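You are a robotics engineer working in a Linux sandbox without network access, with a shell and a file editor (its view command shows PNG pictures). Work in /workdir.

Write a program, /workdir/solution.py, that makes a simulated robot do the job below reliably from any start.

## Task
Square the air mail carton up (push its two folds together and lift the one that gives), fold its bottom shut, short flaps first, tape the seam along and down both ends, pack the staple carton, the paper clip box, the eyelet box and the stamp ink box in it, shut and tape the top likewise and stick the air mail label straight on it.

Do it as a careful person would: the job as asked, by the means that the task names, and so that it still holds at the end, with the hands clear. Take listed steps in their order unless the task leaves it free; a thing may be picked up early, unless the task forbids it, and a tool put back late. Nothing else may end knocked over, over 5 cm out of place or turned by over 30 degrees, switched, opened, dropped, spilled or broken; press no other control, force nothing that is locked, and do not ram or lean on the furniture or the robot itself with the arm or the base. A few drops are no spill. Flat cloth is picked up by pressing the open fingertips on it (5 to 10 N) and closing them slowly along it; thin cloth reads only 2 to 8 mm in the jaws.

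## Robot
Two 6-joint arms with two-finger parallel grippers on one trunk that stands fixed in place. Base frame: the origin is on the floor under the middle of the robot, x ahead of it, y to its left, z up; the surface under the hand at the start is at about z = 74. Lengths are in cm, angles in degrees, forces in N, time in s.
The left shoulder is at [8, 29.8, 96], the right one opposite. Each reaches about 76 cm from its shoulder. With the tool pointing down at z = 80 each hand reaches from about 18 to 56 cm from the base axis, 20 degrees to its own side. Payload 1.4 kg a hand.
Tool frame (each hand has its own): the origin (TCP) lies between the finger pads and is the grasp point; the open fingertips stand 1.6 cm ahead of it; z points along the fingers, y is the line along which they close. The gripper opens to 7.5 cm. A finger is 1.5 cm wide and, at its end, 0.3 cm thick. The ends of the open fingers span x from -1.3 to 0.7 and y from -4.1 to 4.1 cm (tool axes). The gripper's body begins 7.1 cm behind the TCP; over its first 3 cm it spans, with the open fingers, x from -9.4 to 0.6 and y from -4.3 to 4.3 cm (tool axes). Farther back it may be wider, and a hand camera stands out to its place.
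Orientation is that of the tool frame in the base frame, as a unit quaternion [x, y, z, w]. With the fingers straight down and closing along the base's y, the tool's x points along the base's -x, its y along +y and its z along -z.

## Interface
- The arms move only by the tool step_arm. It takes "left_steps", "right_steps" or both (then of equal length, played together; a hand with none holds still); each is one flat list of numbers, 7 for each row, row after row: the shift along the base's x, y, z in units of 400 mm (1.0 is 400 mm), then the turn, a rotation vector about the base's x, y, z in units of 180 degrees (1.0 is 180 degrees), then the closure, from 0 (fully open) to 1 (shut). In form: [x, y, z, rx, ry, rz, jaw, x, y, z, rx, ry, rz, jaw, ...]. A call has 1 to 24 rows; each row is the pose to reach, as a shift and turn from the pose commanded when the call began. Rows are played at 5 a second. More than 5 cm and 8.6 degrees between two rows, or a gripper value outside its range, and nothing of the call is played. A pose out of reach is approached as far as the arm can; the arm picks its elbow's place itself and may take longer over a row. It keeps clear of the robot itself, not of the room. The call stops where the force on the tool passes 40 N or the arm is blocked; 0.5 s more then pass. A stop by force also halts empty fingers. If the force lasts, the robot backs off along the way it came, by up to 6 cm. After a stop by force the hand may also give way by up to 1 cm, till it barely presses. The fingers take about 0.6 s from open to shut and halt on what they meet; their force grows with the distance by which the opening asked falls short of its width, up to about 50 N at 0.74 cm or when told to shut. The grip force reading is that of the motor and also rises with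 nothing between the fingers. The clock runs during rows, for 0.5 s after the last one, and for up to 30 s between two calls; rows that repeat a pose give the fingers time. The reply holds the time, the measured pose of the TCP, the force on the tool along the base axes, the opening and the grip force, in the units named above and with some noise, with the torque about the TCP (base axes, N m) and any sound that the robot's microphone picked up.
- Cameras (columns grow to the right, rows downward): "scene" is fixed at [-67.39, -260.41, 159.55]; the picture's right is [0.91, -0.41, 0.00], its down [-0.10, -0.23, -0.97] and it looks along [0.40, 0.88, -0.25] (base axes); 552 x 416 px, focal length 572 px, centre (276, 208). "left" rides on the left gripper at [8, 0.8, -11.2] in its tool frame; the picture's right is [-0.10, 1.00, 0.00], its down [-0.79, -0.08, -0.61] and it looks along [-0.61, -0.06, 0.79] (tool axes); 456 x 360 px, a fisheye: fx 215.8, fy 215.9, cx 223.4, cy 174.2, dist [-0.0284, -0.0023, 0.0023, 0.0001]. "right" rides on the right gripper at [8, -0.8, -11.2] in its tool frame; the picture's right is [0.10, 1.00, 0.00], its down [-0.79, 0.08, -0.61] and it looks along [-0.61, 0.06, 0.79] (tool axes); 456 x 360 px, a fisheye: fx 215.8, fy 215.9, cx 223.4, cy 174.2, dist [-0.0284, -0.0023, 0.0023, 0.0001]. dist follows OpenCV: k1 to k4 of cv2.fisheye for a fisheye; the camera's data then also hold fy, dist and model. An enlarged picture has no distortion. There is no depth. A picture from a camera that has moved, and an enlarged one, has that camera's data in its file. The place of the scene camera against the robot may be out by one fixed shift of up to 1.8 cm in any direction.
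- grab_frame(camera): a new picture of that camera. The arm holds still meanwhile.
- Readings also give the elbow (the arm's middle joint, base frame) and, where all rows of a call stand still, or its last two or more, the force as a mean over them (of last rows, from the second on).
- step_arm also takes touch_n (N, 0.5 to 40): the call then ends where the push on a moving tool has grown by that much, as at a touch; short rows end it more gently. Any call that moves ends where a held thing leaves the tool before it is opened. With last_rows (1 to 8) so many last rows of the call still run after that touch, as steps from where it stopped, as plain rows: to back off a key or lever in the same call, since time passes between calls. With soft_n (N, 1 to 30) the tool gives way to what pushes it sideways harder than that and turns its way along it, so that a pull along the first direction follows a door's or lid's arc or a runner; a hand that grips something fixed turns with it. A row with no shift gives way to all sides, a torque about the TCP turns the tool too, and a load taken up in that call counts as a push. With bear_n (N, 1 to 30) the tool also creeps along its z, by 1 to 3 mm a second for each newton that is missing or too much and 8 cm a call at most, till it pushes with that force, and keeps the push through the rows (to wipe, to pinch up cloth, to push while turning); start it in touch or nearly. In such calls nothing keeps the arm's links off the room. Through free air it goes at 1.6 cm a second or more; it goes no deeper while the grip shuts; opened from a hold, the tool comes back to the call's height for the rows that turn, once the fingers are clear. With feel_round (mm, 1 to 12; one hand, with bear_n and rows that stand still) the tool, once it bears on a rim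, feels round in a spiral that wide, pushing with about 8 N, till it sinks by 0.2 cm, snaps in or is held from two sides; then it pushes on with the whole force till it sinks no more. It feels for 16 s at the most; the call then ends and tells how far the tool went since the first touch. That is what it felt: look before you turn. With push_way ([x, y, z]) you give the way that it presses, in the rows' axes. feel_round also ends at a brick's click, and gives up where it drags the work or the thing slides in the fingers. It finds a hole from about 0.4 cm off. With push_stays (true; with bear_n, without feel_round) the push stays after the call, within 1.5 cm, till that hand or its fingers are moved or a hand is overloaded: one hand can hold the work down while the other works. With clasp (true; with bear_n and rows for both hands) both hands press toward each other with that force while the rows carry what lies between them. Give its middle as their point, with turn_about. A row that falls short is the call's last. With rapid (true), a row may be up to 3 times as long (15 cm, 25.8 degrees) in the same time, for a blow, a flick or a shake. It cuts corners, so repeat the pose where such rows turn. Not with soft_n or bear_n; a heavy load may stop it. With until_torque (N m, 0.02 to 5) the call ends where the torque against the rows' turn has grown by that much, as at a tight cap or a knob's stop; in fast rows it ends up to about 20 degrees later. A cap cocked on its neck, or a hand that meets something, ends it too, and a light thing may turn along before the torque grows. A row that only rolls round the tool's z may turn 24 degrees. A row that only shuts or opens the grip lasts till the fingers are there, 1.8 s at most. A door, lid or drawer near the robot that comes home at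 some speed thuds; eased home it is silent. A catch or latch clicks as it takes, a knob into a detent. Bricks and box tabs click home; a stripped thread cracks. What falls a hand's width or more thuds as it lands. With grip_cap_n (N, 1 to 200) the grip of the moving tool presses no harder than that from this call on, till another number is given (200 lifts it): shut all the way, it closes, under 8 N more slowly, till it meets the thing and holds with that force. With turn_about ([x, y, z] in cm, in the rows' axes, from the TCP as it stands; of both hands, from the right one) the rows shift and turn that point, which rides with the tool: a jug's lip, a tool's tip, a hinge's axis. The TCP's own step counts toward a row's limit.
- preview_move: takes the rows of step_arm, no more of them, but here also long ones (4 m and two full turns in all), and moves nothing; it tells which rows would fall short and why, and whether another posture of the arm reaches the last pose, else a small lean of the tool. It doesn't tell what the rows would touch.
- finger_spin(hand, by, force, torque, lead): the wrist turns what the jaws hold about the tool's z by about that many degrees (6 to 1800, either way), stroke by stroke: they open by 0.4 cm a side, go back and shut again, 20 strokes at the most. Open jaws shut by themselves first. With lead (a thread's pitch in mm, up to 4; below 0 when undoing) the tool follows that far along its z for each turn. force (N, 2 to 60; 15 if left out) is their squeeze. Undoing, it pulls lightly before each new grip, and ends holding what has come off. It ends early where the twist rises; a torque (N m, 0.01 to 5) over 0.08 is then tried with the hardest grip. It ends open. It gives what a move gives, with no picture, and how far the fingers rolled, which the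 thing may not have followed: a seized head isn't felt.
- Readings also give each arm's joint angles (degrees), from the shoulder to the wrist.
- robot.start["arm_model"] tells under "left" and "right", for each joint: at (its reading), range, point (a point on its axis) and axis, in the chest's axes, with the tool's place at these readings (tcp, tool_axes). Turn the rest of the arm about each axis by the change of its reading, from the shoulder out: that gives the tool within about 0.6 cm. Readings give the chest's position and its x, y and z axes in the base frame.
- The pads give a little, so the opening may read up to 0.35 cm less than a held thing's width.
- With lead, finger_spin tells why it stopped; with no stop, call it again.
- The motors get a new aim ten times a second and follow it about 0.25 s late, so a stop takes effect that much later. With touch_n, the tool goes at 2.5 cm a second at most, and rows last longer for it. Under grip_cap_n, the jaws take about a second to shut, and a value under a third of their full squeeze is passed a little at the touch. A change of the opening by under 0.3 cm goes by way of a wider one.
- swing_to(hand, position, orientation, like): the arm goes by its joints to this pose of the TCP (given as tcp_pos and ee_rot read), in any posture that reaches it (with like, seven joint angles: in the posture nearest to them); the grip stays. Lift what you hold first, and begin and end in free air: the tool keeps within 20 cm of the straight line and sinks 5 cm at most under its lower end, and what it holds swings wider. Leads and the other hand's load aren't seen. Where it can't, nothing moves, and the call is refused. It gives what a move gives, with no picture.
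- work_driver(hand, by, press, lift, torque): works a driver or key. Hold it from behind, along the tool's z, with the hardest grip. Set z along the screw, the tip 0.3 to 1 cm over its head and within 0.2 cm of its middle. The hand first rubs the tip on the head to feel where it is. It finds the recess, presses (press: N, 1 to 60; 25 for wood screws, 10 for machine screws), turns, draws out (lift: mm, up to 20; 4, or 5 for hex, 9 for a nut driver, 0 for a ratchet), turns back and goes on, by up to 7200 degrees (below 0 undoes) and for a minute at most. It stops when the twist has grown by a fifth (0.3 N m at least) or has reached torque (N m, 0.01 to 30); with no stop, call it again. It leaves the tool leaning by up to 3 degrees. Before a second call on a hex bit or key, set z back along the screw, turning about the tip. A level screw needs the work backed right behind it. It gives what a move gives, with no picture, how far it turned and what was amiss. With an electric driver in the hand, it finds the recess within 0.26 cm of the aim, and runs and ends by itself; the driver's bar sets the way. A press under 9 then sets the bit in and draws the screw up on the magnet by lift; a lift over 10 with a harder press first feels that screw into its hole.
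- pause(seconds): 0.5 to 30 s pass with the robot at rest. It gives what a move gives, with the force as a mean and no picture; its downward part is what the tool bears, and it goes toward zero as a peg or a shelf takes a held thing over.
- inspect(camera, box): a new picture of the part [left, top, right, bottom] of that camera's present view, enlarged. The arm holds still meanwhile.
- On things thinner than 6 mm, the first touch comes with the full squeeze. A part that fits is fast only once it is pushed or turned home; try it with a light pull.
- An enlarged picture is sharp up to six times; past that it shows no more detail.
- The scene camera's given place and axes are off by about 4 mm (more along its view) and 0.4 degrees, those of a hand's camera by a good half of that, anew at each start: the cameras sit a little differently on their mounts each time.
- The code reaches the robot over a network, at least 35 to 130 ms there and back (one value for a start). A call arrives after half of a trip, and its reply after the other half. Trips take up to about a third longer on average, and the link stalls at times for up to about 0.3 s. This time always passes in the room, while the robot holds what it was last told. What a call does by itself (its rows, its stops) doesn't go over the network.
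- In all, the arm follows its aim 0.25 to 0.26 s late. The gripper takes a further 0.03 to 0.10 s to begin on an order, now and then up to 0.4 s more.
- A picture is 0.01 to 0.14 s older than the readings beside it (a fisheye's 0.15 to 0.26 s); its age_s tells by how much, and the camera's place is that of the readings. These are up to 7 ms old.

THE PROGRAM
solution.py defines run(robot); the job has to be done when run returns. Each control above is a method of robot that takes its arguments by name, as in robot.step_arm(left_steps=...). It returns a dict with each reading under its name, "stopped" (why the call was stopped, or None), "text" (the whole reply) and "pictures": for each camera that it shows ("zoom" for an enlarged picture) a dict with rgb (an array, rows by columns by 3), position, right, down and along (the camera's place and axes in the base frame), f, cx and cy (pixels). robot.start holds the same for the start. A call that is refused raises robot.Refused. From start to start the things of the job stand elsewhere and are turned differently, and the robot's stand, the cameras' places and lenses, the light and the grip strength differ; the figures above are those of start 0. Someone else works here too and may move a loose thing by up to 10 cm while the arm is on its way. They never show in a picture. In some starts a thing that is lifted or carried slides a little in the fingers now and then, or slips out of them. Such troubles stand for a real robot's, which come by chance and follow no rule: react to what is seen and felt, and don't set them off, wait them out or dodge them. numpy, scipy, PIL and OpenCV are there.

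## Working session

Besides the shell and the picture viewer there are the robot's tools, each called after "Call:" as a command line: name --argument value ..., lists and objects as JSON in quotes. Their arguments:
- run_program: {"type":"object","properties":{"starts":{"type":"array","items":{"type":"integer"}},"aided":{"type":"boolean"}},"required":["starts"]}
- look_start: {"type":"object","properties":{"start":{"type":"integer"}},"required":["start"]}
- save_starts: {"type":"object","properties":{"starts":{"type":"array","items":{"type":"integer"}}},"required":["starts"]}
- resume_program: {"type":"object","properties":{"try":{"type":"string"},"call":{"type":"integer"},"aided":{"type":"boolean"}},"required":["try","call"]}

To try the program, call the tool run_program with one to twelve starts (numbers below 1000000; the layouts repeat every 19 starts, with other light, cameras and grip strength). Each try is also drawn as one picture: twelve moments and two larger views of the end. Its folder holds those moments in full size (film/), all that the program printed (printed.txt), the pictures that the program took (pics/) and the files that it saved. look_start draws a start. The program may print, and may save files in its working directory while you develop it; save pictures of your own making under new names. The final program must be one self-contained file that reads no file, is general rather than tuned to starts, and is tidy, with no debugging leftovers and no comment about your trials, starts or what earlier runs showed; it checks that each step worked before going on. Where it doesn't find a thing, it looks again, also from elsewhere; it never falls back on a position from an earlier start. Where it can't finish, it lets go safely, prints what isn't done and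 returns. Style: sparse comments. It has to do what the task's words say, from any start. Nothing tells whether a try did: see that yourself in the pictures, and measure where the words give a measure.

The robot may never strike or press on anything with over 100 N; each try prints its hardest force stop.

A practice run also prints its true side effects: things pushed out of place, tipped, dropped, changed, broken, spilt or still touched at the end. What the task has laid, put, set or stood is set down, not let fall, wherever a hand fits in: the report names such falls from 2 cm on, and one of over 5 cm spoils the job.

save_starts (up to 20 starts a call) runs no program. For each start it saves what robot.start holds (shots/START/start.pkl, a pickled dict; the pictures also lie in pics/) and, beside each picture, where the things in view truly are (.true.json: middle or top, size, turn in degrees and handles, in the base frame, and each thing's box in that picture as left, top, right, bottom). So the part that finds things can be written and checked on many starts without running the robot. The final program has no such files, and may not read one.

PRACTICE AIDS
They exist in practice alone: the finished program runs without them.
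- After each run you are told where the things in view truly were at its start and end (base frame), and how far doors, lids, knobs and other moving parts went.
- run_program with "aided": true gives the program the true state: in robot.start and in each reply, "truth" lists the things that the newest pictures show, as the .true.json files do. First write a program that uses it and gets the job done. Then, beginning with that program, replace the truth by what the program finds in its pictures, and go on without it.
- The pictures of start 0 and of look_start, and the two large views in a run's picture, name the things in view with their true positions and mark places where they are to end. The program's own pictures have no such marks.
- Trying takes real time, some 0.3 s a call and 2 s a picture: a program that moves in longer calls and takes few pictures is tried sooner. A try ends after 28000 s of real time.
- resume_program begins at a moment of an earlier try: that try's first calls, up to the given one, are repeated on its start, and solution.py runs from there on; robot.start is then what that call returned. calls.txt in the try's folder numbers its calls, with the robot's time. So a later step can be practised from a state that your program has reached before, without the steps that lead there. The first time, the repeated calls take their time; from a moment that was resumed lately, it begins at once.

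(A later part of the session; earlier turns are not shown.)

```bash
cd /workdir && cat src/d_eyes.py src/e_bench.py
```

```text
# ---------------------------------------------------------------- fitting things to pictures

EDGES = np.array([np.roll((0, a, b), k) for k in range(3) for a in (-1, 1) for b in (-1, 1)], float)
EDGE_WAYS = np.repeat(np.eye(3), 4, axis=0)
VIEW_DOUBT = vec(0.15, 0.15, 0.15, 0.25, 0.25, 0.25)
GRAIN = 0.12
FROM_AFAR = (30, 20, 14, 9, 6, 4, 3)


def shades(rgb):
    """Warmth, greenness and lightness of each pixel, as logarithms."""
    r, g, b = np.moveaxis(np.log(cv2.GaussianBlur(rgb.astype(np.float32), (0, 0), 0.8) + 6), 2, 0)
    return r - b, g - (r + b) / 2, (r + g + b) / 3


def colour_cast(rgb):
    warm, green, light = shades(rgb)
    cast = (-0.06, 0.02)
    for _ in range(3):
        grey = (np.abs(warm - cast[0]) < 0.17) & (np.abs(green - cast[1]) < 0.08) & (light > 3.3)
        weight = np.exp(light[grey]) ** 2
        cast = [np.average(shade[grey], weights=weight) for shade in (warm, green)]
    return cast


def entry(boxes, eye, rays):
    """How far along each ray each box begins; infinite where it is missed."""
    inverse = np.linalg.inv(boxes[:, :, :3])
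    start = np.einsum("bij,bj->bi", inverse, eye - boxes[:, :, 3])
    way = np.einsum("bij,nj->nbi", inverse, rays) + 1e-12
    near, far = (-np.sign(way) - start) / way, (np.sign(way) - start) / way
    near, far = near.max(axis=2), far.min(axis=2)
    return np.where((near < far) & (far > 0), near, np.inf)


class View:
    """A picture, its colour classes, its camera, and the balls that may hide things from it."""

    def __init__(self, picture, cast, balls=NOTHING):
        self.lens, self.balls = picture, balls
        self.pose = Pose(picture["position"], np.column_stack([picture[k] for k in ("right", "down", "along")]))
        self.rgb = picture["rgb"]
        warm, green, light = shades(picture["rgb"])
        warm, green = warm - cast[0], green - cast[1]
        table = (warm < -0.18) & (warm > -0.6) & (np.abs(green) < 0.1) & (light > 3.3)
        level = np.median(light[table]) if table.sum() > 300 else 4.4
        lit, plain = light > 2.9, np.abs(green) < 0.12
        self.masks = {"table": table & (light > level - 0.6),
                      "card": lit & (warm > 0.2) & (green < 0.06 + 0.2 * warm),
                      "orange": lit & (warm > 0.8) & (green > -0.08) & (green < 0.22 * warm),
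                      "yellow": (warm > 0.55) & (green > 0.25 * warm) & (light > level - 0.7),
                      "green": lit & (green > 0.16) & (warm < 0.15), "purple": lit & (green < -0.16) & (warm < 0.05),
                      "red": lit & (green < -0.16) & (warm > 0.35), "blue": lit & (warm < -0.62),
                      "white": (light > level + 0.2) & (np.abs(warm) < 0.35),
                      "dark": light < level + 0.2, "black": plain & (light < level - 0.45) & (np.abs(warm) < 0.16) | ~lit}
        self.masks = {name: mask * np.uint8(255) for name, mask in self.masks.items()}

    def pixels(self, points):
        x, y, z = np.moveaxis((points - self.pose.p) @ self.pose.R, -1, 0)
        lens = self.lens
        if lens.get("model") == "fisheye":
            r = np.hypot(x, y) + 1e-9
            angle = np.minimum(np.arctan2(r, z), 1.5)
            scale = angle * np.polyval([*lens["dist"][::-1], 1], angle ** 2) / r
        else:
            scale = 1 / np.maximum(z, 1e-3)
        return np.stack([lens["cx"] + lens["f"] * x * scale, lens["cy"] + lens["f"] * y * scale], -1)

    def rays(self, pixels):
        lens = self.lens
        xy = (np.array(pixels, float) - (lens["cx"], lens["cy"])) / lens["f"]
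        r = np.linalg.norm(xy, axis=-1, keepdims=True) + 1e-9
        angle = np.arctan(r)
        if lens.get("model") == "fisheye":
            for _ in range(4):
                angle = r / np.polyval([*lens["dist"][::-1], 1], angle ** 2)
        return np.concatenate([xy / r * np.sin(angle), np.cos(angle)], -1) @ self.pose.R.T

    def read(self, image, pixels):
        pixels = pixels.astype(np.float32)
        values = cv2.remap(image, pixels[..., 0], pixels[..., 1], cv2.INTER_LINEAR, borderMode=cv2.BORDER_REPLICATE)
        return values / 255

    def shows(self, points):
        """Which points lie in the picture with no part of the robot before them."""
        pixels, rays = self.pixels(points), points - self.pose.p
        depth = np.linalg.norm(rays, axis=1)
        inside = np.all((pixels > 2) & (pixels < np.array(self.rgb.shape[1::-1]) - 3), axis=1)
        if self.lens.get("model") == "fisheye":
            inside &= np.linalg.norm(pixels - (self.lens["cx"], self.lens["cy"]), axis=1) < 218
        offsets = self.balls[:, :3] - self.pose.p
        along = (rays / depth[:, None]) @ offsets.T
        hit = ((offsets ** 2).sum(axis=1) - along ** 2 < self.balls[:, 3] ** 2) & (along > 0) & (along < depth[:, None] + 1)
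        return inside & ~hit.any(axis=1)

    def outline(self, colours, boxes, spacing=5):
        """Points on the thing's visible outline: box number, place in that box, point, and a pixel's step outward."""
        eye, boxes = self.pose.p, boxes[:len(colours)]
        seen_from = np.einsum("bij,bj->bi", np.linalg.inv(boxes[:, :, :3]), eye - boxes[:, :, 3])
        which, edge = np.nonzero((seen_from[:, None] * EDGES > 1).sum(axis=2) == 1)
        ways = np.einsum("nij,nj->ni", boxes[which, :, :3], EDGE_WAYS[edge])
        rays = np.einsum("nij,nj->ni", boxes[which, :, :3], EDGES[edge]) + boxes[which, :, 3] - eye
        span = 2 * self.lens["f"] * np.linalg.norm(np.cross(ways, rays), axis=1) / (rays ** 2).sum(axis=1)
        count = np.minimum(np.round(span / spacing + 0.1), 40).astype(int)
        t = np.concatenate([(2 * np.arange(n) + 1) / max(n, 1) - 1 for n in count] + [[]])
        which, edge, ways = (np.repeat(a, count, axis=0) for a in (which, edge, ways))
        local = EDGES[edge] + t[:, None] * EDGE_WAYS[edge]
        arms = np.einsum("nij,nj->ni", boxes[which, :, :3], local)
        points = arms + boxes[which, :, 3]
        out = np.cross(ways, points - eye)
        grain = np.maximum(np.linalg.norm(points - eye, axis=1) / self.lens["f"], GRAIN)
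        out *= (np.sign((out * arms).sum(axis=1)) * grain / np.linalg.norm(out, axis=1))[:, None]
        hits = entry(boxes, eye, points + 0.7 * out - eye)
        alike = colours[which][:, None] == colours
        keep = ~(np.isfinite(hits) & (alike | (hits < 0.985))).any(axis=1) & self.shows(points)
        return which[keep], local[keep], points[keep], out[keep]

    def edges(self, colours, points, out, reach):
        """How many pixels outward each point's colour ends: very many if nowhere, not a number if it is hidden."""
        steps = np.arange(-reach - 4, reach + 5)
        pixels = self.pixels(points[:, None] + steps[:, None] * out[:, None])
        inside = np.zeros(pixels.shape[:2])
        for colour in set(colours):
            inside[colours == colour] = self.read(self.masks[colour], pixels[colours == colour])
        sums = np.cumsum(inside, axis=1)
        drop = (2 * sums[:, 3:-5] - sums[:, :-8] - sums[:, 6:-2]) / 3
        best = np.argmax(drop * (1 - 0.35 * np.abs(steps[4:-4]) / reach), axis=1)
        rows = np.arange(len(points))
        rgb = self.read(self.rgb, pixels)[rows[:, None], best[:, None] + np.arange(8)]
        near, far = rgb[:, :2].mean(axis=1), rgb[:, 6:].mean(axis=1)
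        share = np.einsum("nki,ni->nk", rgb[:, 1:7] - far[:, None], near - far) / (((near - far) ** 2).sum(axis=1)[:, None] + 1e-5)
        found = steps[4:-4][best] - 3.5 + np.clip(share, -0.2, 1.2).sum(axis=1)
        dark = self.read(self.masks["black"], pixels)[rows[:, None], best[:, None] + np.arange(5, 8)].mean(axis=1)
        hidden = (dark > 0.5) & (colours != "white") | ~self.shows(points + (found + 2)[:, None] * out)
        return np.where(drop[rows, best] < 0.55, 1e3, np.where(hidden, np.nan, found))

    def moved(self, by):
        view = copy.copy(self)
        view.pose = Pose(self.pose.p + by[:3], turn(by[3:]) @ self.pose.R)
        return view


class Fit:
    """Moves things, each within its spreads, and cameras, within their doubt, till outlines and pictures agree."""

    def __init__(self, things, spreads, views, reaches=(20, 14, 9, 6, 4, 3), doubt=None, twists=0):
        doubt = np.diag(np.tile(VIEW_DOUBT, len(views)) ** 2) if doubt is None else doubt
        spreads = [np.pad(np.array(s, float), (0, 6 + len(t.shape) - len(s))) for s, t in zip(spreads, things)]
        starts = np.cumsum([0] + [len(s) for s in spreads] + [6] * len(views))
        parts = [slice(a, b) for a, b in zip(starts, starts[1:])]
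        prior = block_diag(np.diag(np.maximum(np.concatenate(spreads), 1e-4) ** -2), np.linalg.inv(doubt))
        x = np.zeros(starts[-1])
        x[starts[len(things)]:] = twists
        for reach in reaches:
            rows, misses, owners, colours = [np.zeros((0, len(x)))], [[]], [[]], [np.zeros(0, str)]
            for i, first in enumerate(things):
                thing = first.stepped(x[parts[i]])
                boxes = thing.boxes()
                bends = {k: thing.stepped(np.eye(len(spreads[i]))[k]).boxes() - boxes
                         for k in np.flatnonzero(spreads[i]) if k > 5}
                for part, view in zip(parts[len(things):], views):
                    view = view.moved(x[part])
                    which, local, points, out = view.outline(thing.colours, boxes)
                    if len(which) < 4:
                        continue
                    miss = view.edges(thing.colours[which], points, out, reach)
                    normal, row = out / (out ** 2).sum(axis=1)[:, None], np.zeros((len(which), len(x)))
                    row[:, part] = -np.hstack([normal, np.radians(np.cross(points - view.pose.p, normal))])
                    row[:, starts[i]:starts[i] + 6] = np.hstack([normal, np.radians(np.cross(points - thing.pose.p, normal))])
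                    for k, bend in bends.items():
                        row[:, starts[i] + k] = np.einsum("ni,nij,nj->n", normal, bend[which], np.c_[local, np.ones(len(local))])
                    seen = np.isfinite(miss)
                    rows.append(row[seen])
                    misses.append(miss[seen])
                    owners.append(np.full(seen.sum(), i))
                    colours.append(thing.colours[which][seen])
            rows, misses, owners, colours = map(np.concatenate, (rows, misses, owners, colours))
            step = np.zeros(len(x))
            for slack in (1.2, 0.6, 0.35, 0.25):
                weights = 0.5 / (1 + ((misses - rows @ step) / max(slack * reach, 1.0)) ** 2) ** 2
                information = rows.T @ (rows * weights[:, None]) + prior
                step = np.linalg.solve(information, rows.T @ (weights * misses) - prior @ x)
            x = x + step
        close = np.abs(misses - rows @ step) < 1.5
        self.things = [thing.stepped(x[part]) for thing, part in zip(things, parts)]
        self.twists = x[starts[len(things)]:]
        self.errors = [np.sqrt(np.diag(np.linalg.inv(information)))[part] for part in parts[:len(things)]]
        self.counts = [close[owners == i].sum() for i in range(len(things))]
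        self.shares = [min(close[mine].sum() / (mine.sum() + 2) for mine in (owners == i) & (colours == np.unique(t.colours)[:, None]))
                       for i, t in enumerate(things)]
        self.thing, self.error, self.count, self.share = self.things[0], self.errors[0], self.counts[0], self.shares[0]
        self.sure = all(n >= 14 and share >= t.sure for t, n, share in zip(things, self.counts, self.shares))


def probed(views, spots, R, probes):
    """For each spot, how well all probes (points, colours) of a thing that stands there meet their colours.

    Views that show the bare table in the place of the first probe count against the spot."""
    score, bare = 0.0, 1.0
    for view in views:
        shares = []
        for points, colours in [*probes, (probes[0][0], ["table"])]:
            pixels = view.pixels(spots[:, None] + np.array(points, float) @ R.T)
            inside = np.all((pixels > 0) & (pixels < np.array(view.rgb.shape[1::-1]) - 1), axis=2)
            shares.append(np.mean(inside * np.max([view.read(view.masks[c], pixels) for c in colours], axis=0), axis=1))
        score, bare = score + np.prod(shares[:-1], axis=0), bare + shares[-1]
    return score / bare


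def find(thing, spread, views, radius, yaws, step=1.5, tries=3, doubt=None):
    """The best fit of the thing within the radius of its pose, turned by one of the yaws."""
    marks = np.arange(-(radius // step), radius // step + 1) * step
    spots = thing.pose.p + [(x, y, 0) for x in marks for y in marks if np.hypot(x, y) <= radius]
    spots = spots[(spots[:, 0] > 10) & (spots[:, 0] < 95)]
    turns = [rot(Z, yaw) @ thing.pose.R for yaw in yaws]
    probes = thing.probes or [(np.concatenate([b[:, 3] + 0.7 * EDGES[::3] @ b[:, :3].T for b in thing.build(thing.shape)]),
                               thing.colours[:1])]
    if len(spots) > 400:
        spots = spots[np.argsort(-np.max([probed(views, spots, R, probes) for R in turns[::3]], axis=0))[:200]]
    scores = np.array([probed(views, spots, R, probes) for R in turns])
    fits = []
    for _ in range(tries):
        k, i = np.unravel_index(np.argmax(scores), scores.shape)
        fits.append(Fit([thing.at(Pose(spots[i], turns[k]))], [spread], views, doubt=doubt))
        scores[np.ix_(np.abs(wrap(np.array(yaws) - yaws[k])) < 25, np.linalg.norm(spots - spots[i], axis=1) < 4)] = -1e9
        if fits[-1].share > 0.85:
            break
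    return max(fits, key=lambda fit: fit.count * fit.share)


def locate(thing, spread, views, radius, yaws):
    """The thing's fit where it should be, or else the best one round about, on whichever side it lies."""
    fit = Fit([thing], [spread], views)
    if radius and not fit.sure:
        fit = find(thing, spread, views, radius, yaws)
    if fit.share > 0.75:
        return fit
    fits = [fit] + [find(side.at(fit.thing.pose), spread, views, 4, range(0, 180, 20), 1.0) for side in thing.sides]
    return max(fits, key=lambda fit: fit.count * fit.share * (1.15 if lies_flat(fit.thing) else 1)) if thing.sides else fit


class Eyes:
    """Takes pictures and sets their cameras where they truly are."""

    def __init__(self, arms):
        self.arms, pictures = arms, arms.robot.start["pictures"]
        self.casts = {camera: colour_cast(picture["rgb"]) for camera, picture in pictures.items()}
        self.mounts = {h: arms.read(h).inv() @ View(pictures[h], self.casts[h]).pose for h in HANDS}

    def view(self, hand, held=NOTHING):
        for _ in range(4):
            view = View(self.arms.robot.grab_frame(camera=hand)["pictures"][hand], self.casts[hand])
            view.hand, view.tool = hand, view.pose @ self.mounts[hand].inv()
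            if view.tool.near(self.arms.read(hand), 0.3, 0.3):
                break
            self.arms.wait(0.7)
        other = arm_balls(OTHER[hand], self.arms.pose(OTHER[hand]), self.arms.width(OTHER[hand]))
        view.others = np.vstack([other, held]) + (0, 0, 0, 1)
        view.fingers = hand_balls(hand, round(self.arms.width(hand), 1))[6:] + (0, 0, 0, 0.6)
        return self.righted(view)

    def righted(self, view):
        flaws, view = self.arms.flaws[view.hand], copy.copy(view)
        tool = flaws.true(view.tool)
        view.pose = tool @ self.mounts[view.hand] @ flaws.seat
        view.balls = np.vstack([placed(tool, view.fingers), view.others])
        return view

    def calibrate(self, things, spreads, views, reaches):
        """Fits the things together with both arms' flaws."""
        arms = self.arms
        known = np.concatenate([arms.flaws[h].values for h in HANDS])
        arms.flaws = {h: Flaws(h) for h in HANDS}
        views = [self.righted(view) for view in views]
        levers = np.vstack([np.kron([view.hand == h for h in HANDS], arms.flaws[view.hand].levers(view.tool, view.pose))
                            for view in views])
        variances = np.tile(Flaws.SPREAD, 2) ** 2
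        doubt = levers * variances @ levers.T + 0.4 * np.diag(np.tile(VIEW_DOUBT, len(views)) ** 2)
        fit = Fit(things, spreads, views, reaches, doubt, levers @ known)
        values = variances * (levers.T @ np.linalg.solve(doubt, fit.twists))
        arms.flaws = {h: Flaws(h, part) for h, part in zip(HANDS, np.split(values, 2))}
        arms.want = {h: arms.pose(h) for h in HANDS}
        return fit


# ---------------------------------------------------------------- keeping track of the things

SURVEY = ((28, 36, 102, 0, 80), (38, 34, 107, 0, 60), (31, 20, 104, -52, 68), (37, 33, 90, -1, 50, 48, 12),
          (41, 16, 89, -3, 86, -7, 105), (40, 14, 90, 16, 35, 12, 81), (36, 18, 87, -23, 101, 19, -103),
          (34, 15, 98, -5, 26, 41, -96))
LOOKOUTS = ((29, 32, 101, -27, 72), (28, 36, 102, 0, 80), (38, 34, 107, 0, 60), (27, 22, 105, -45, 62))
LYING = np.column_stack([Y, Z, X])
ON_TABLE = (3, 3, 0, 0, 0, 10)
GUN_HEIGHT, LABEL_HEIGHT = TABLE + 2.9, TABLE + 7.5


def mottle(views, points):
    """How much the colour changes along a row of points."""
    total = 0.0
    for view in views:
        red, _, blue = view.read(view.rgb, view.pixels(points)[None])[0].T
        total += np.abs(np.diff((red - blue)[view.shows(points)])).sum()
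    return total


class Bench:
    """The arms, the eyes and what is known of the table."""

    def __init__(self, robot):
        self.arms = Arms(robot)
        self.room, self.eyes = Room(self.arms), Eyes(self.arms)
        self.things, self.carried, self.grips = self.room.things, {}, {}
        self.near = self.left_end = self.right_end = self.spot = self.flat_spot = self.gun_home = self.gun_park = None

    def views(self, hands=HANDS, hiding=HANDS):
        held = np.vstack([NOTHING] + [placed(self.arms.pose(h), self.room.held[h]) for h in hiding])
        return [self.eyes.view(h, held) for h in hands]

    def look_from(self, place, hands=HANDS):
        hands = [h for h in hands if not len(self.room.held[h])]
        self.room.travel(**{h: stance(h, *place) for h in hands}, opening=0, hold=1)
        return self.views(hands)

    def survey(self):
        """Finds the things and, from how they look out of many postures, the arms' flaws."""
        wanted = {"gun": (GUN.at(Pose((50, -20, GUN_HEIGHT))), range(-180, 180, 12)),
                  "label": (LABEL.at(Pose((55, -25, LABEL_HEIGHT))), range(-80, 81, 10)),
                  "poster": (POSTER.at(Pose((60, 0, TABLE))), range(-30, 31, 10)),
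                  **{name: (small_box(name).at(Pose((45, 20, TABLE))), range(0, 180, 20)) for name in BOXES}}
        for places in (SURVEY, LOOKOUTS[::-1] + SURVEY[3:], SURVEY):
            views = [view for place in places for view in self.look_from(place)]
            carton = find(FLAT_CARTON.at(Pose((42, 14, TABLE + 7.38), LYING)), ON_TABLE, views[:6], 40, range(-90, 90, 10),
                          step=2.5, doubt=np.diag(np.tile((0.6, 0.6, 0.6, 2, 2, 2), 6) ** 2)).thing
            carton = self.eyes.calibrate([carton], [ON_TABLE], views, (40, 30, 20, 14, 9, 6)).thing
            views = [self.eyes.righted(view) for view in views]
            bottom, top = (mottle(views, carton.pose @ lattice(np.linspace(-23, 9, 80), (-6.2,), (z,))) for z in (-4.3, 4.3))
            if top > bottom:
                carton = carton.at(carton.pose.turned(Z, 180, carton.pose @ (-7, 0, 0)))
            found = {"carton": carton}
            for name, (thing, yaws) in wanted.items():
                found[name] = find(thing, ON_TABLE, views[:8], 55, yaws).thing
            fit = self.eyes.calibrate(list(found.values()), [ON_TABLE] * len(found), views, (12, 9, 6, 4, 3))
            if fit.sure:
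                self.things.update(zip(found, fit.things))
                return self.map_table([self.eyes.righted(view) for view in views[:8]])
        raise Failed("not all things were found")

    def map_table(self, views):
        xs, ys = np.arange(8.0, 50), np.arange(-85.0, 86)
        rows = [lattice((x,), ys, (TABLE,)) for x in xs]
        seen = np.array([np.max([v.shows(row) * v.read(v.masks["table"], v.pixels(row)[None])[0] for v in views], axis=0)
                         for row in rows])
        first = np.argmax(seen[:, np.abs(ys) < 55].mean(axis=1) > 0.45)
        ends = ys[seen[first + 3:first + 15].mean(axis=0) > 0.5]
        self.near, self.right_end, self.left_end = xs[first], ends[0], ends[-1]
        self.room.fixed = {"table": [box((self.near + 37, 0, TABLE - 2), (76, 180, 4))],
                           "walls": [box((self.near + 76, 0, 100), (2, 180, 80)), box((50, self.left_end + 1, 100), (120, 2, 80))],
                           "feeder": FEEDER.at(self.things["label"].pose).boxes(),
                           "stand": POSTER_STAND.at(self.things["poster"].pose).boxes()}
        foot = self.things["poster"].pose @ lattice((0,), np.linspace(-21, 21, 43), (0,))
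        far = foot[np.abs(foot[:, 1]) < 13, 0].min(initial=99)
        self.spot = vec(min(max(42, self.near + 13), far - 14.5), 2, TABLE)

    def see(self, name, views, spread=ON_TABLE, radius=13, yaws=range(-45, 46, 15)):
        """Whether the views show the thing where it should be or round about; notes its place."""
        fit = locate(self.things[name], spread, views, radius, yaws)
        if fit.sure:
            self.things[name] = fit.thing
        return fit.sure

    def seek(self, name, spread=ON_TABLE, others=()):
        """Looks for the thing, as it should be or in one of these other states, from one lookout after the other."""
        views, states = [], [self.things[name], *others]
        for place in LOOKOUTS:
            views += self.look_from(place)
            for reach in [(13, range(-45, 46, 15)), (55, range(-180, 180, 15))][:1 + (place != LOOKOUTS[0])]:
                fit = max((locate(state, spread, views, *reach) for state in states), key=lambda fit: fit.share)
                if fit.sure:
                    self.things[name] = fit.thing
                    return views
        raise Failed(f"the {name} is not to be seen")

    def hover(self, name, plan, opening, spread=ON_TABLE):
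        """Takes the hands to the poses that plan() gives for the thing; says whether it is still where it was."""
        before, goals = self.things[name], plan()
        self.room.travel(**goals, opening=opening, hold=1)
        views = self.views(HANDS if name == "carton" else goals)
        if not (self.see(name, views, spread) and before.pose.near(self.things[name].pose, 1.5, 5)):
            self.seek(name, spread)
        if not before.pose.near(self.things[name].pose, 2.5, 8):
            return False
        goals = plan()
        if not all(goal.near(self.arms.want[h], 2.5, 10) for h, goal in goals.items()):
            self.room.travel(**goals, opening=opening)
        return True

    def follow(self, name, plan, opening, spread=ON_TABLE):
        """Hovers over the thing, wherever it has been moved to."""
        if not any(self.hover(name, plan, opening, spread) for _ in range(4)):
            raise Failed(f"the {name} does not stay where it is seen")

    def both(self, path, **options):
        return self.arms.move(**{h: path(h) for h in HANDS}, **options)
```

```bash
cd /workdir && cat dev/sv.py && cat src/b_things.py && ls runs/057_start158 runs/057_start158/pics | head -40 && cat runs/057_start158/pics/005_left.json 2>/dev/null | head -50; cat runs/057_start158/printed.txt | head -20
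```

```text
import sys,glob,pickle,time
for f in sorted(glob.glob('/workdir/src/[a-y]*.py')): exec(compile(open(f).read(),f,'exec'))
np.set_printoptions(precision=2,suppress=True,linewidth=220)
def true_things(T):
    out={}
    t=T['inside']; y=t['yaw']
    R=np.column_stack([flat(y+180),Z,flat(y+90)])
    out['carton']=CARTON.at(Pose(vec(*t['top'][:2],74.38+7)+4.5*flat(y+90),R),[T['left wall']['now']]+[0]*8)
    t=T['blue tape gun']; R=rot(Z,t['yaw']); out['gun']=GUN.at(Pose(vec(*t['centre'])+R@vec(14.25,-5.3,0),R))
    t=T['air mail label']; out['label']=LABEL.at(Pose(t['centre'],rot(Z,t['yaw']+90)))
    for n in BOXES:
        if n in T: t=T[n]; out[n]=small_box(n).at(Pose((*t['centre'][:2],74),rot(Z,t['yaw'])))
    return out
class Bot:
    def __init__(s,start): s.start=start
def load(k):
    d=pickle.load(open(glob.glob('/workdir/runs/04[34]_start%d/survey.pkl'%(k+19))[0],'rb'))
    A=Arms(Bot(d['start'])); E=Eyes(A); views=[]
    for v in d['views']:
        pic=dict(v['pic']); pic['rgb']=cv2.imdecode(pic['rgb'],1); h=v['hand']
        w=View(pic,E.casts[h]); w.hand,w.tool,w.others,w.fingers=h,w.pose@E.mounts[h].inv(),v['others'],v['fingers']
        views.append(E.righted(w))
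    return A,E,views,d
def draw(v,things,reach=4,k=2):
    im=cv2.resize(v.rgb.astype(np.uint8)[:,:,::-1],None,fx=k,fy=k,interpolation=cv2.INTER_CUBIC)
    for t in things:
        w,l,P,o=v.outline(t.colours,t.boxes(),4)
        if not len(w): continue
        e=v.edges(t.colours[w],P,o,reach)
        for p,x in zip(v.pixels(P),e): cv2.circle(im,tuple(int(a) for a in ((p+.5)*k-.5)*16),16,(0,255,0) if abs(x)<1.2 else (255,0,255) if np.isnan(x) else (0,0,255) if x>99 else (0,255,255),-1,cv2.LINE_AA,4)
    return im
def sheet(ims,cols,name='/workdir/pics/m.png'):
    ims=list(ims); ims+=[ims[0]*0]*(-len(ims)%cols)
    cv2.imwrite(name,np.vstack([np.hstack(ims[i:i+cols]) for i in range(0,len(ims),cols)]))
def load2(k):
    A,E,V,d=load(k); th,fl=pickle.load(open('/workdir/dev/sv/sv%d.pkl'%k,'rb')); A.flaws={h:Flaws(h,fl[h]) for h in HANDS}
    return A,E,[E.righted(v) for v in V],d,{n:(Pose(p,R),s) for n,p,R,s in th}
PAL={"table":(120,80,40),"card":(90,150,200),"orange":(0,120,255),"yellow":(0,255,255),"green":(0,200,0),"purple":(200,0,150),"red":(0,0,255),"blue":(255,0,0),"white":(255,255,255),"black":(30,30,30)}
def classes(v):
    im=np.full(v.rgb.shape,128,np.uint8)
    for n,c in PAL.items(): im[v.masks[n]>0]=c
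    return im
def crop(im,v,p,r=60,k=1):
    u=(v.pixels(np.array(p,float))*k).astype(int); im=np.pad(im,((2000,2000),(2000,2000),(0,0))) if False else cv2.copyMakeBorder(im,r*k,r*k,r*k,r*k,0)
    u=np.clip(u,0,np.array(im.shape[1::-1])-2*r*k); return im[u[1]:u[1]+2*r*k,u[0]:u[0]+2*r*k]
def _unpack(o):
    if isinstance(o,tuple) and o and isinstance(o[0],str):
        if o[0]=="__pose__": return Pose(o[1],o[2])
        if o[0]=="__flaws__": return Flaws(o[1],o[2])
        if o[0]=="__thing__": return (FLAT_CARTON if o[3]=="carton" and o[2][0]<20 else {"carton":CARTON,"gun":GUN,"label":LABEL,"poster":POSTER,**{n:small_box(n) for n in BOXES}}[o[3]]).at(_unpack(o[1]),o[2])
    if isinstance(o,dict): return {k:_unpack(v) for k,v in o.items()}
    if isinstance(o,(list,tuple)): return type(o)(_unpack(v) for v in o)
    return o
def wfiles(run,pat='*'): return sorted(glob.glob('/workdir/runs/%s/w_%s.pkl'%(run,pat)))
def wload(f):
    d=_unpack(pickle.load(open(f,'rb'))); v=View(dict(d['lens'],rgb=cv2.imdecode(d['lens']['rgb'],1)),d['cast'],d['balls']); v.pose=d['pose']; v.hand=d['hand']; v.d=d; v.name=f.split('/')[-1][2:-4]; v.run=f.split('/')[-2]
    return v
def show(v,k=1,txt=None):
    im=cv2.resize(v.rgb[:,:,::-1],None,fx=k,fy=k,interpolation=cv2.INTER_CUBIC); cv2.putText(im,txt or v.run[4:]+' '+v.name,(2,12),0,.42,(0,255,255),1); return im


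# ---------------------------------------------------------------- the things, as sets of boxes

LENGTH, WIDTH, CARD, FLAP = 21.0, 14.0, 0.38, 7.1
ROLL, LEANING = vec(-10.65, 5.95, 0), rot(Y, 28)
BOXES = {"staple carton": ("green", (7.5, 4.5, 3.0)), "stamp ink box": ("purple", (8.5, 3.4, 3.4)),
         "paper clip box": ("red", (7.0, 5.0, 2.4)), "eyelet box": ("yellow", (5.5, 4.0, 2.8))}


def box(middle, size, R=np.eye(3)):
    """A box as the 3 x 4 map of the cube from -1 to 1."""
    return np.column_stack([R * np.array(size) / 2, middle])


def drum(middle, radius, height, count):
    half = np.pi / count / 2
    return [box(middle, (2 * radius * np.cos(half), 2 * radius * np.sin(half), height), rot(Z, 180 * k / count))
            for k in range(count)]


def carton_boxes(shape):
    """x runs along the seam, z from the bottom to the top.

    Shape: the corners' angle, then the angles of the bottom and of the top flaps, long and short by turns."""
    a, b = vec(-LENGTH / 2, -WIDTH / 2, 0), vec(LENGTH / 2, -WIDTH / 2, 0)
    side = WIDTH * flat(180 - shape[0])
    corners = [a, b, b + side, a + side]
    boxes = []
    for k in range(4):
        along = corners[(k + 1) % 4] - corners[k]
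        length = np.linalg.norm(along)
        along = along / length
        out, hinge = vec(along[1], -along[0], 0), 4.65 if k % 2 else 5.05
        middle = corners[k] + along * length / 2 + out * CARD / 2
        boxes.append(box(middle, (length + 0.3, CARD, 2 * hinge), np.column_stack([along, out, Z])))
        for up, angle in ((-Z, shape[1 + k]), (Z, shape[5 + k])):
            c, s = np.cos(np.radians(angle)), np.sin(np.radians(angle))
            way = c * up - s * out
            boxes.append(box(middle + hinge * up + way * FLAP / 2, (length - 0.2, CARD, FLAP),
                             np.column_stack([along, c * out + s * up, way])))
    return boxes


def gun_boxes(_):
    """Roll, handle and nose. The origin is the roller's middle; x runs from the handle to it and y toward the roll."""
    return drum(ROLL, 5.5, 4.8, 10) + [box((-23.0, 3.15, -0.25), (12.95, 1.9, 2.7)), box((-4, 2.8, 0), (11, 3, 4.8), rot(Z, -35))]


class Thing:
    """A pose, a shape that sets its boxes, the first boxes' colours, and points whose colours tell it from other things.

    It counts as seen where the share "sure" of each colour's outline is found. Its sides are the ways in which it may lie."""

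    def __init__(self, build, colours, sure=0.0, shape=(), probes=(), sides=()):
        self.build, self.colours, self.sure, self.probes, self.sides = build, np.array(colours), sure, probes, sides
        self.pose, self.shape = Pose(), np.array(shape, float)

    def at(self, pose=None, shape=None):
        thing = copy.copy(self)
        thing.pose, thing.shape = pose or self.pose, np.array(self.shape if shape is None else shape, float)
        return thing

    def boxes(self):
        boxes = self.pose.R @ np.array(self.build(self.shape))
        boxes[:, :, 3] += self.pose.p
        return boxes

    def stepped(self, step):
        return self.at(Pose(self.pose.p + step[:3], turn(step[3:6]) @ self.pose.R), self.shape + step[6:])


def lattice(xs, ys, zs):
    return np.array(list(itertools.product(xs, ys, zs)), float)


def small_box(name):
    (colour, (length, width, height)), sides = BOXES[name], []
    for size in ((length, width, height), (length, height, width), (width, height, length)):
        sides.append(Thing(lambda shape: [box((0, 0, shape[2] / 2), shape)], [colour], 0.42, size,
                           [(lattice((-0.4, 0, 0.4), (-0.36, 0.36), (0.3, 0.8)) * size, [colour])], sides))
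    return sides[0]


def lies_flat(small):
    return small.shape[2] <= small.shape[1] + 0.01


CARTON = Thing(carton_boxes, ["card"] * 12, 0.7, [90] + [0] * 8)
FLAT_CARTON = Thing(carton_boxes, ["card"] * 12, 0.7, [2] + [0] * 8, [
    (lattice((-22, -15, -7, 1, 8), (-6.3,), (-10, -7, 0, 7, 10)), ["card"]),
    (np.vstack([lattice((-27, 13), (-7,), (-9, 0, 9)), lattice((-20, -7, 6), (-7,), (-15, 15))]), ["table"])])
GUN = Thing(gun_boxes, ["card"] * 10 + ["blue"], 0.25, probes=[
    ([ROLL + 2.4 * Z + 4.4 * flat(a) for a in range(0, 360, 60)], ["orange"]),
    ([ROLL + 2.4 * Z + 1.5 * flat(a) for a in range(0, 360, 120)], ["blue"]),
    ([ROLL + 2.4 * Z] + [(x, 3.15, 0) for x in (-28, -26, -24, -21, -19)], ["blue"])])
LABEL = Thing(lambda _: [box((0, 0, 0), (11.4, 7.5, 0.05))], ["white"], 0.6, probes=[
    (lattice((-4.2, 0, 4.2), (-2.6, 0, 2.6), (0,)), ["white"]), (lattice((-7.2, 7.2), (-2.5, 0, 2.5), (0,)), ["dark"]),
    (lattice((-4, 0, 4), (-5.2,), (0,)), ["dark"]), (lattice((-4, 0, 4), (5.2,), (0,)), ["dark"])])
FEEDER = Thing(lambda _: [box((2.6, 0, -3.6), (11.8, 12.0, 7.8))], ["black"])
POSTER = Thing(lambda _: [box(LEANING[:, 2] * 15.5, (0.3, 42.5, 31), LEANING)], ["white"], 0.42, probes=[
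    (lattice((0,), (-19, -10, 0, 10, 19), (1.5, 8, 15)) @ LEANING.T, ["white", "card"]),
    (lattice((0,), (-12, -4, 4, 12), (6, 16, 24)) @ LEANING.T, ["card"]),
    (np.vstack([lattice((-2.5,), (-18, -6, 6, 18), (0,)), lattice((0,), (-24, 24), (0,))]), ["table"])])
POSTER_STAND = Thing(lambda _: [box((12, 0, 6), (11, 42.5, 12))], ["white"])
runs/057_start158:
calls.txt
film
film.png
log.txt
pics
printed.txt
solution.py

runs/057_start158/pics:
000_left.json
000_left.png
000_right.json
000_right.png
000_scene.json
000_scene.png
002_left.json
002_left.png
003_right.json
003_right.png
005_left.json
005_left.png
007_right.json
007_right.png
009_left.json
009_left.png
010_right.json
010_right.png
013_left.json
013_left.png
014_right.json
014_right.png
018_left.json
018_left.png
019_right.json
019_right.png
021_left.json
021_left.png
022_right.json
022_right.png
{"position": [26.01, 34.16, 113.12], "right": [0.0889, 0.9946, 0.0533], "down": [0.3737, -0.0829, 0.9239], "along": [0.9233, -0.0621, -0.3791], "f": 215.8, "cx": 223.4, "cy": 174.2, "fy": 215.9, "dist": [-0.0284, -0.0023, 0.0023, 0.0001], "model": "fisheye", "age_s": 0.251}
```

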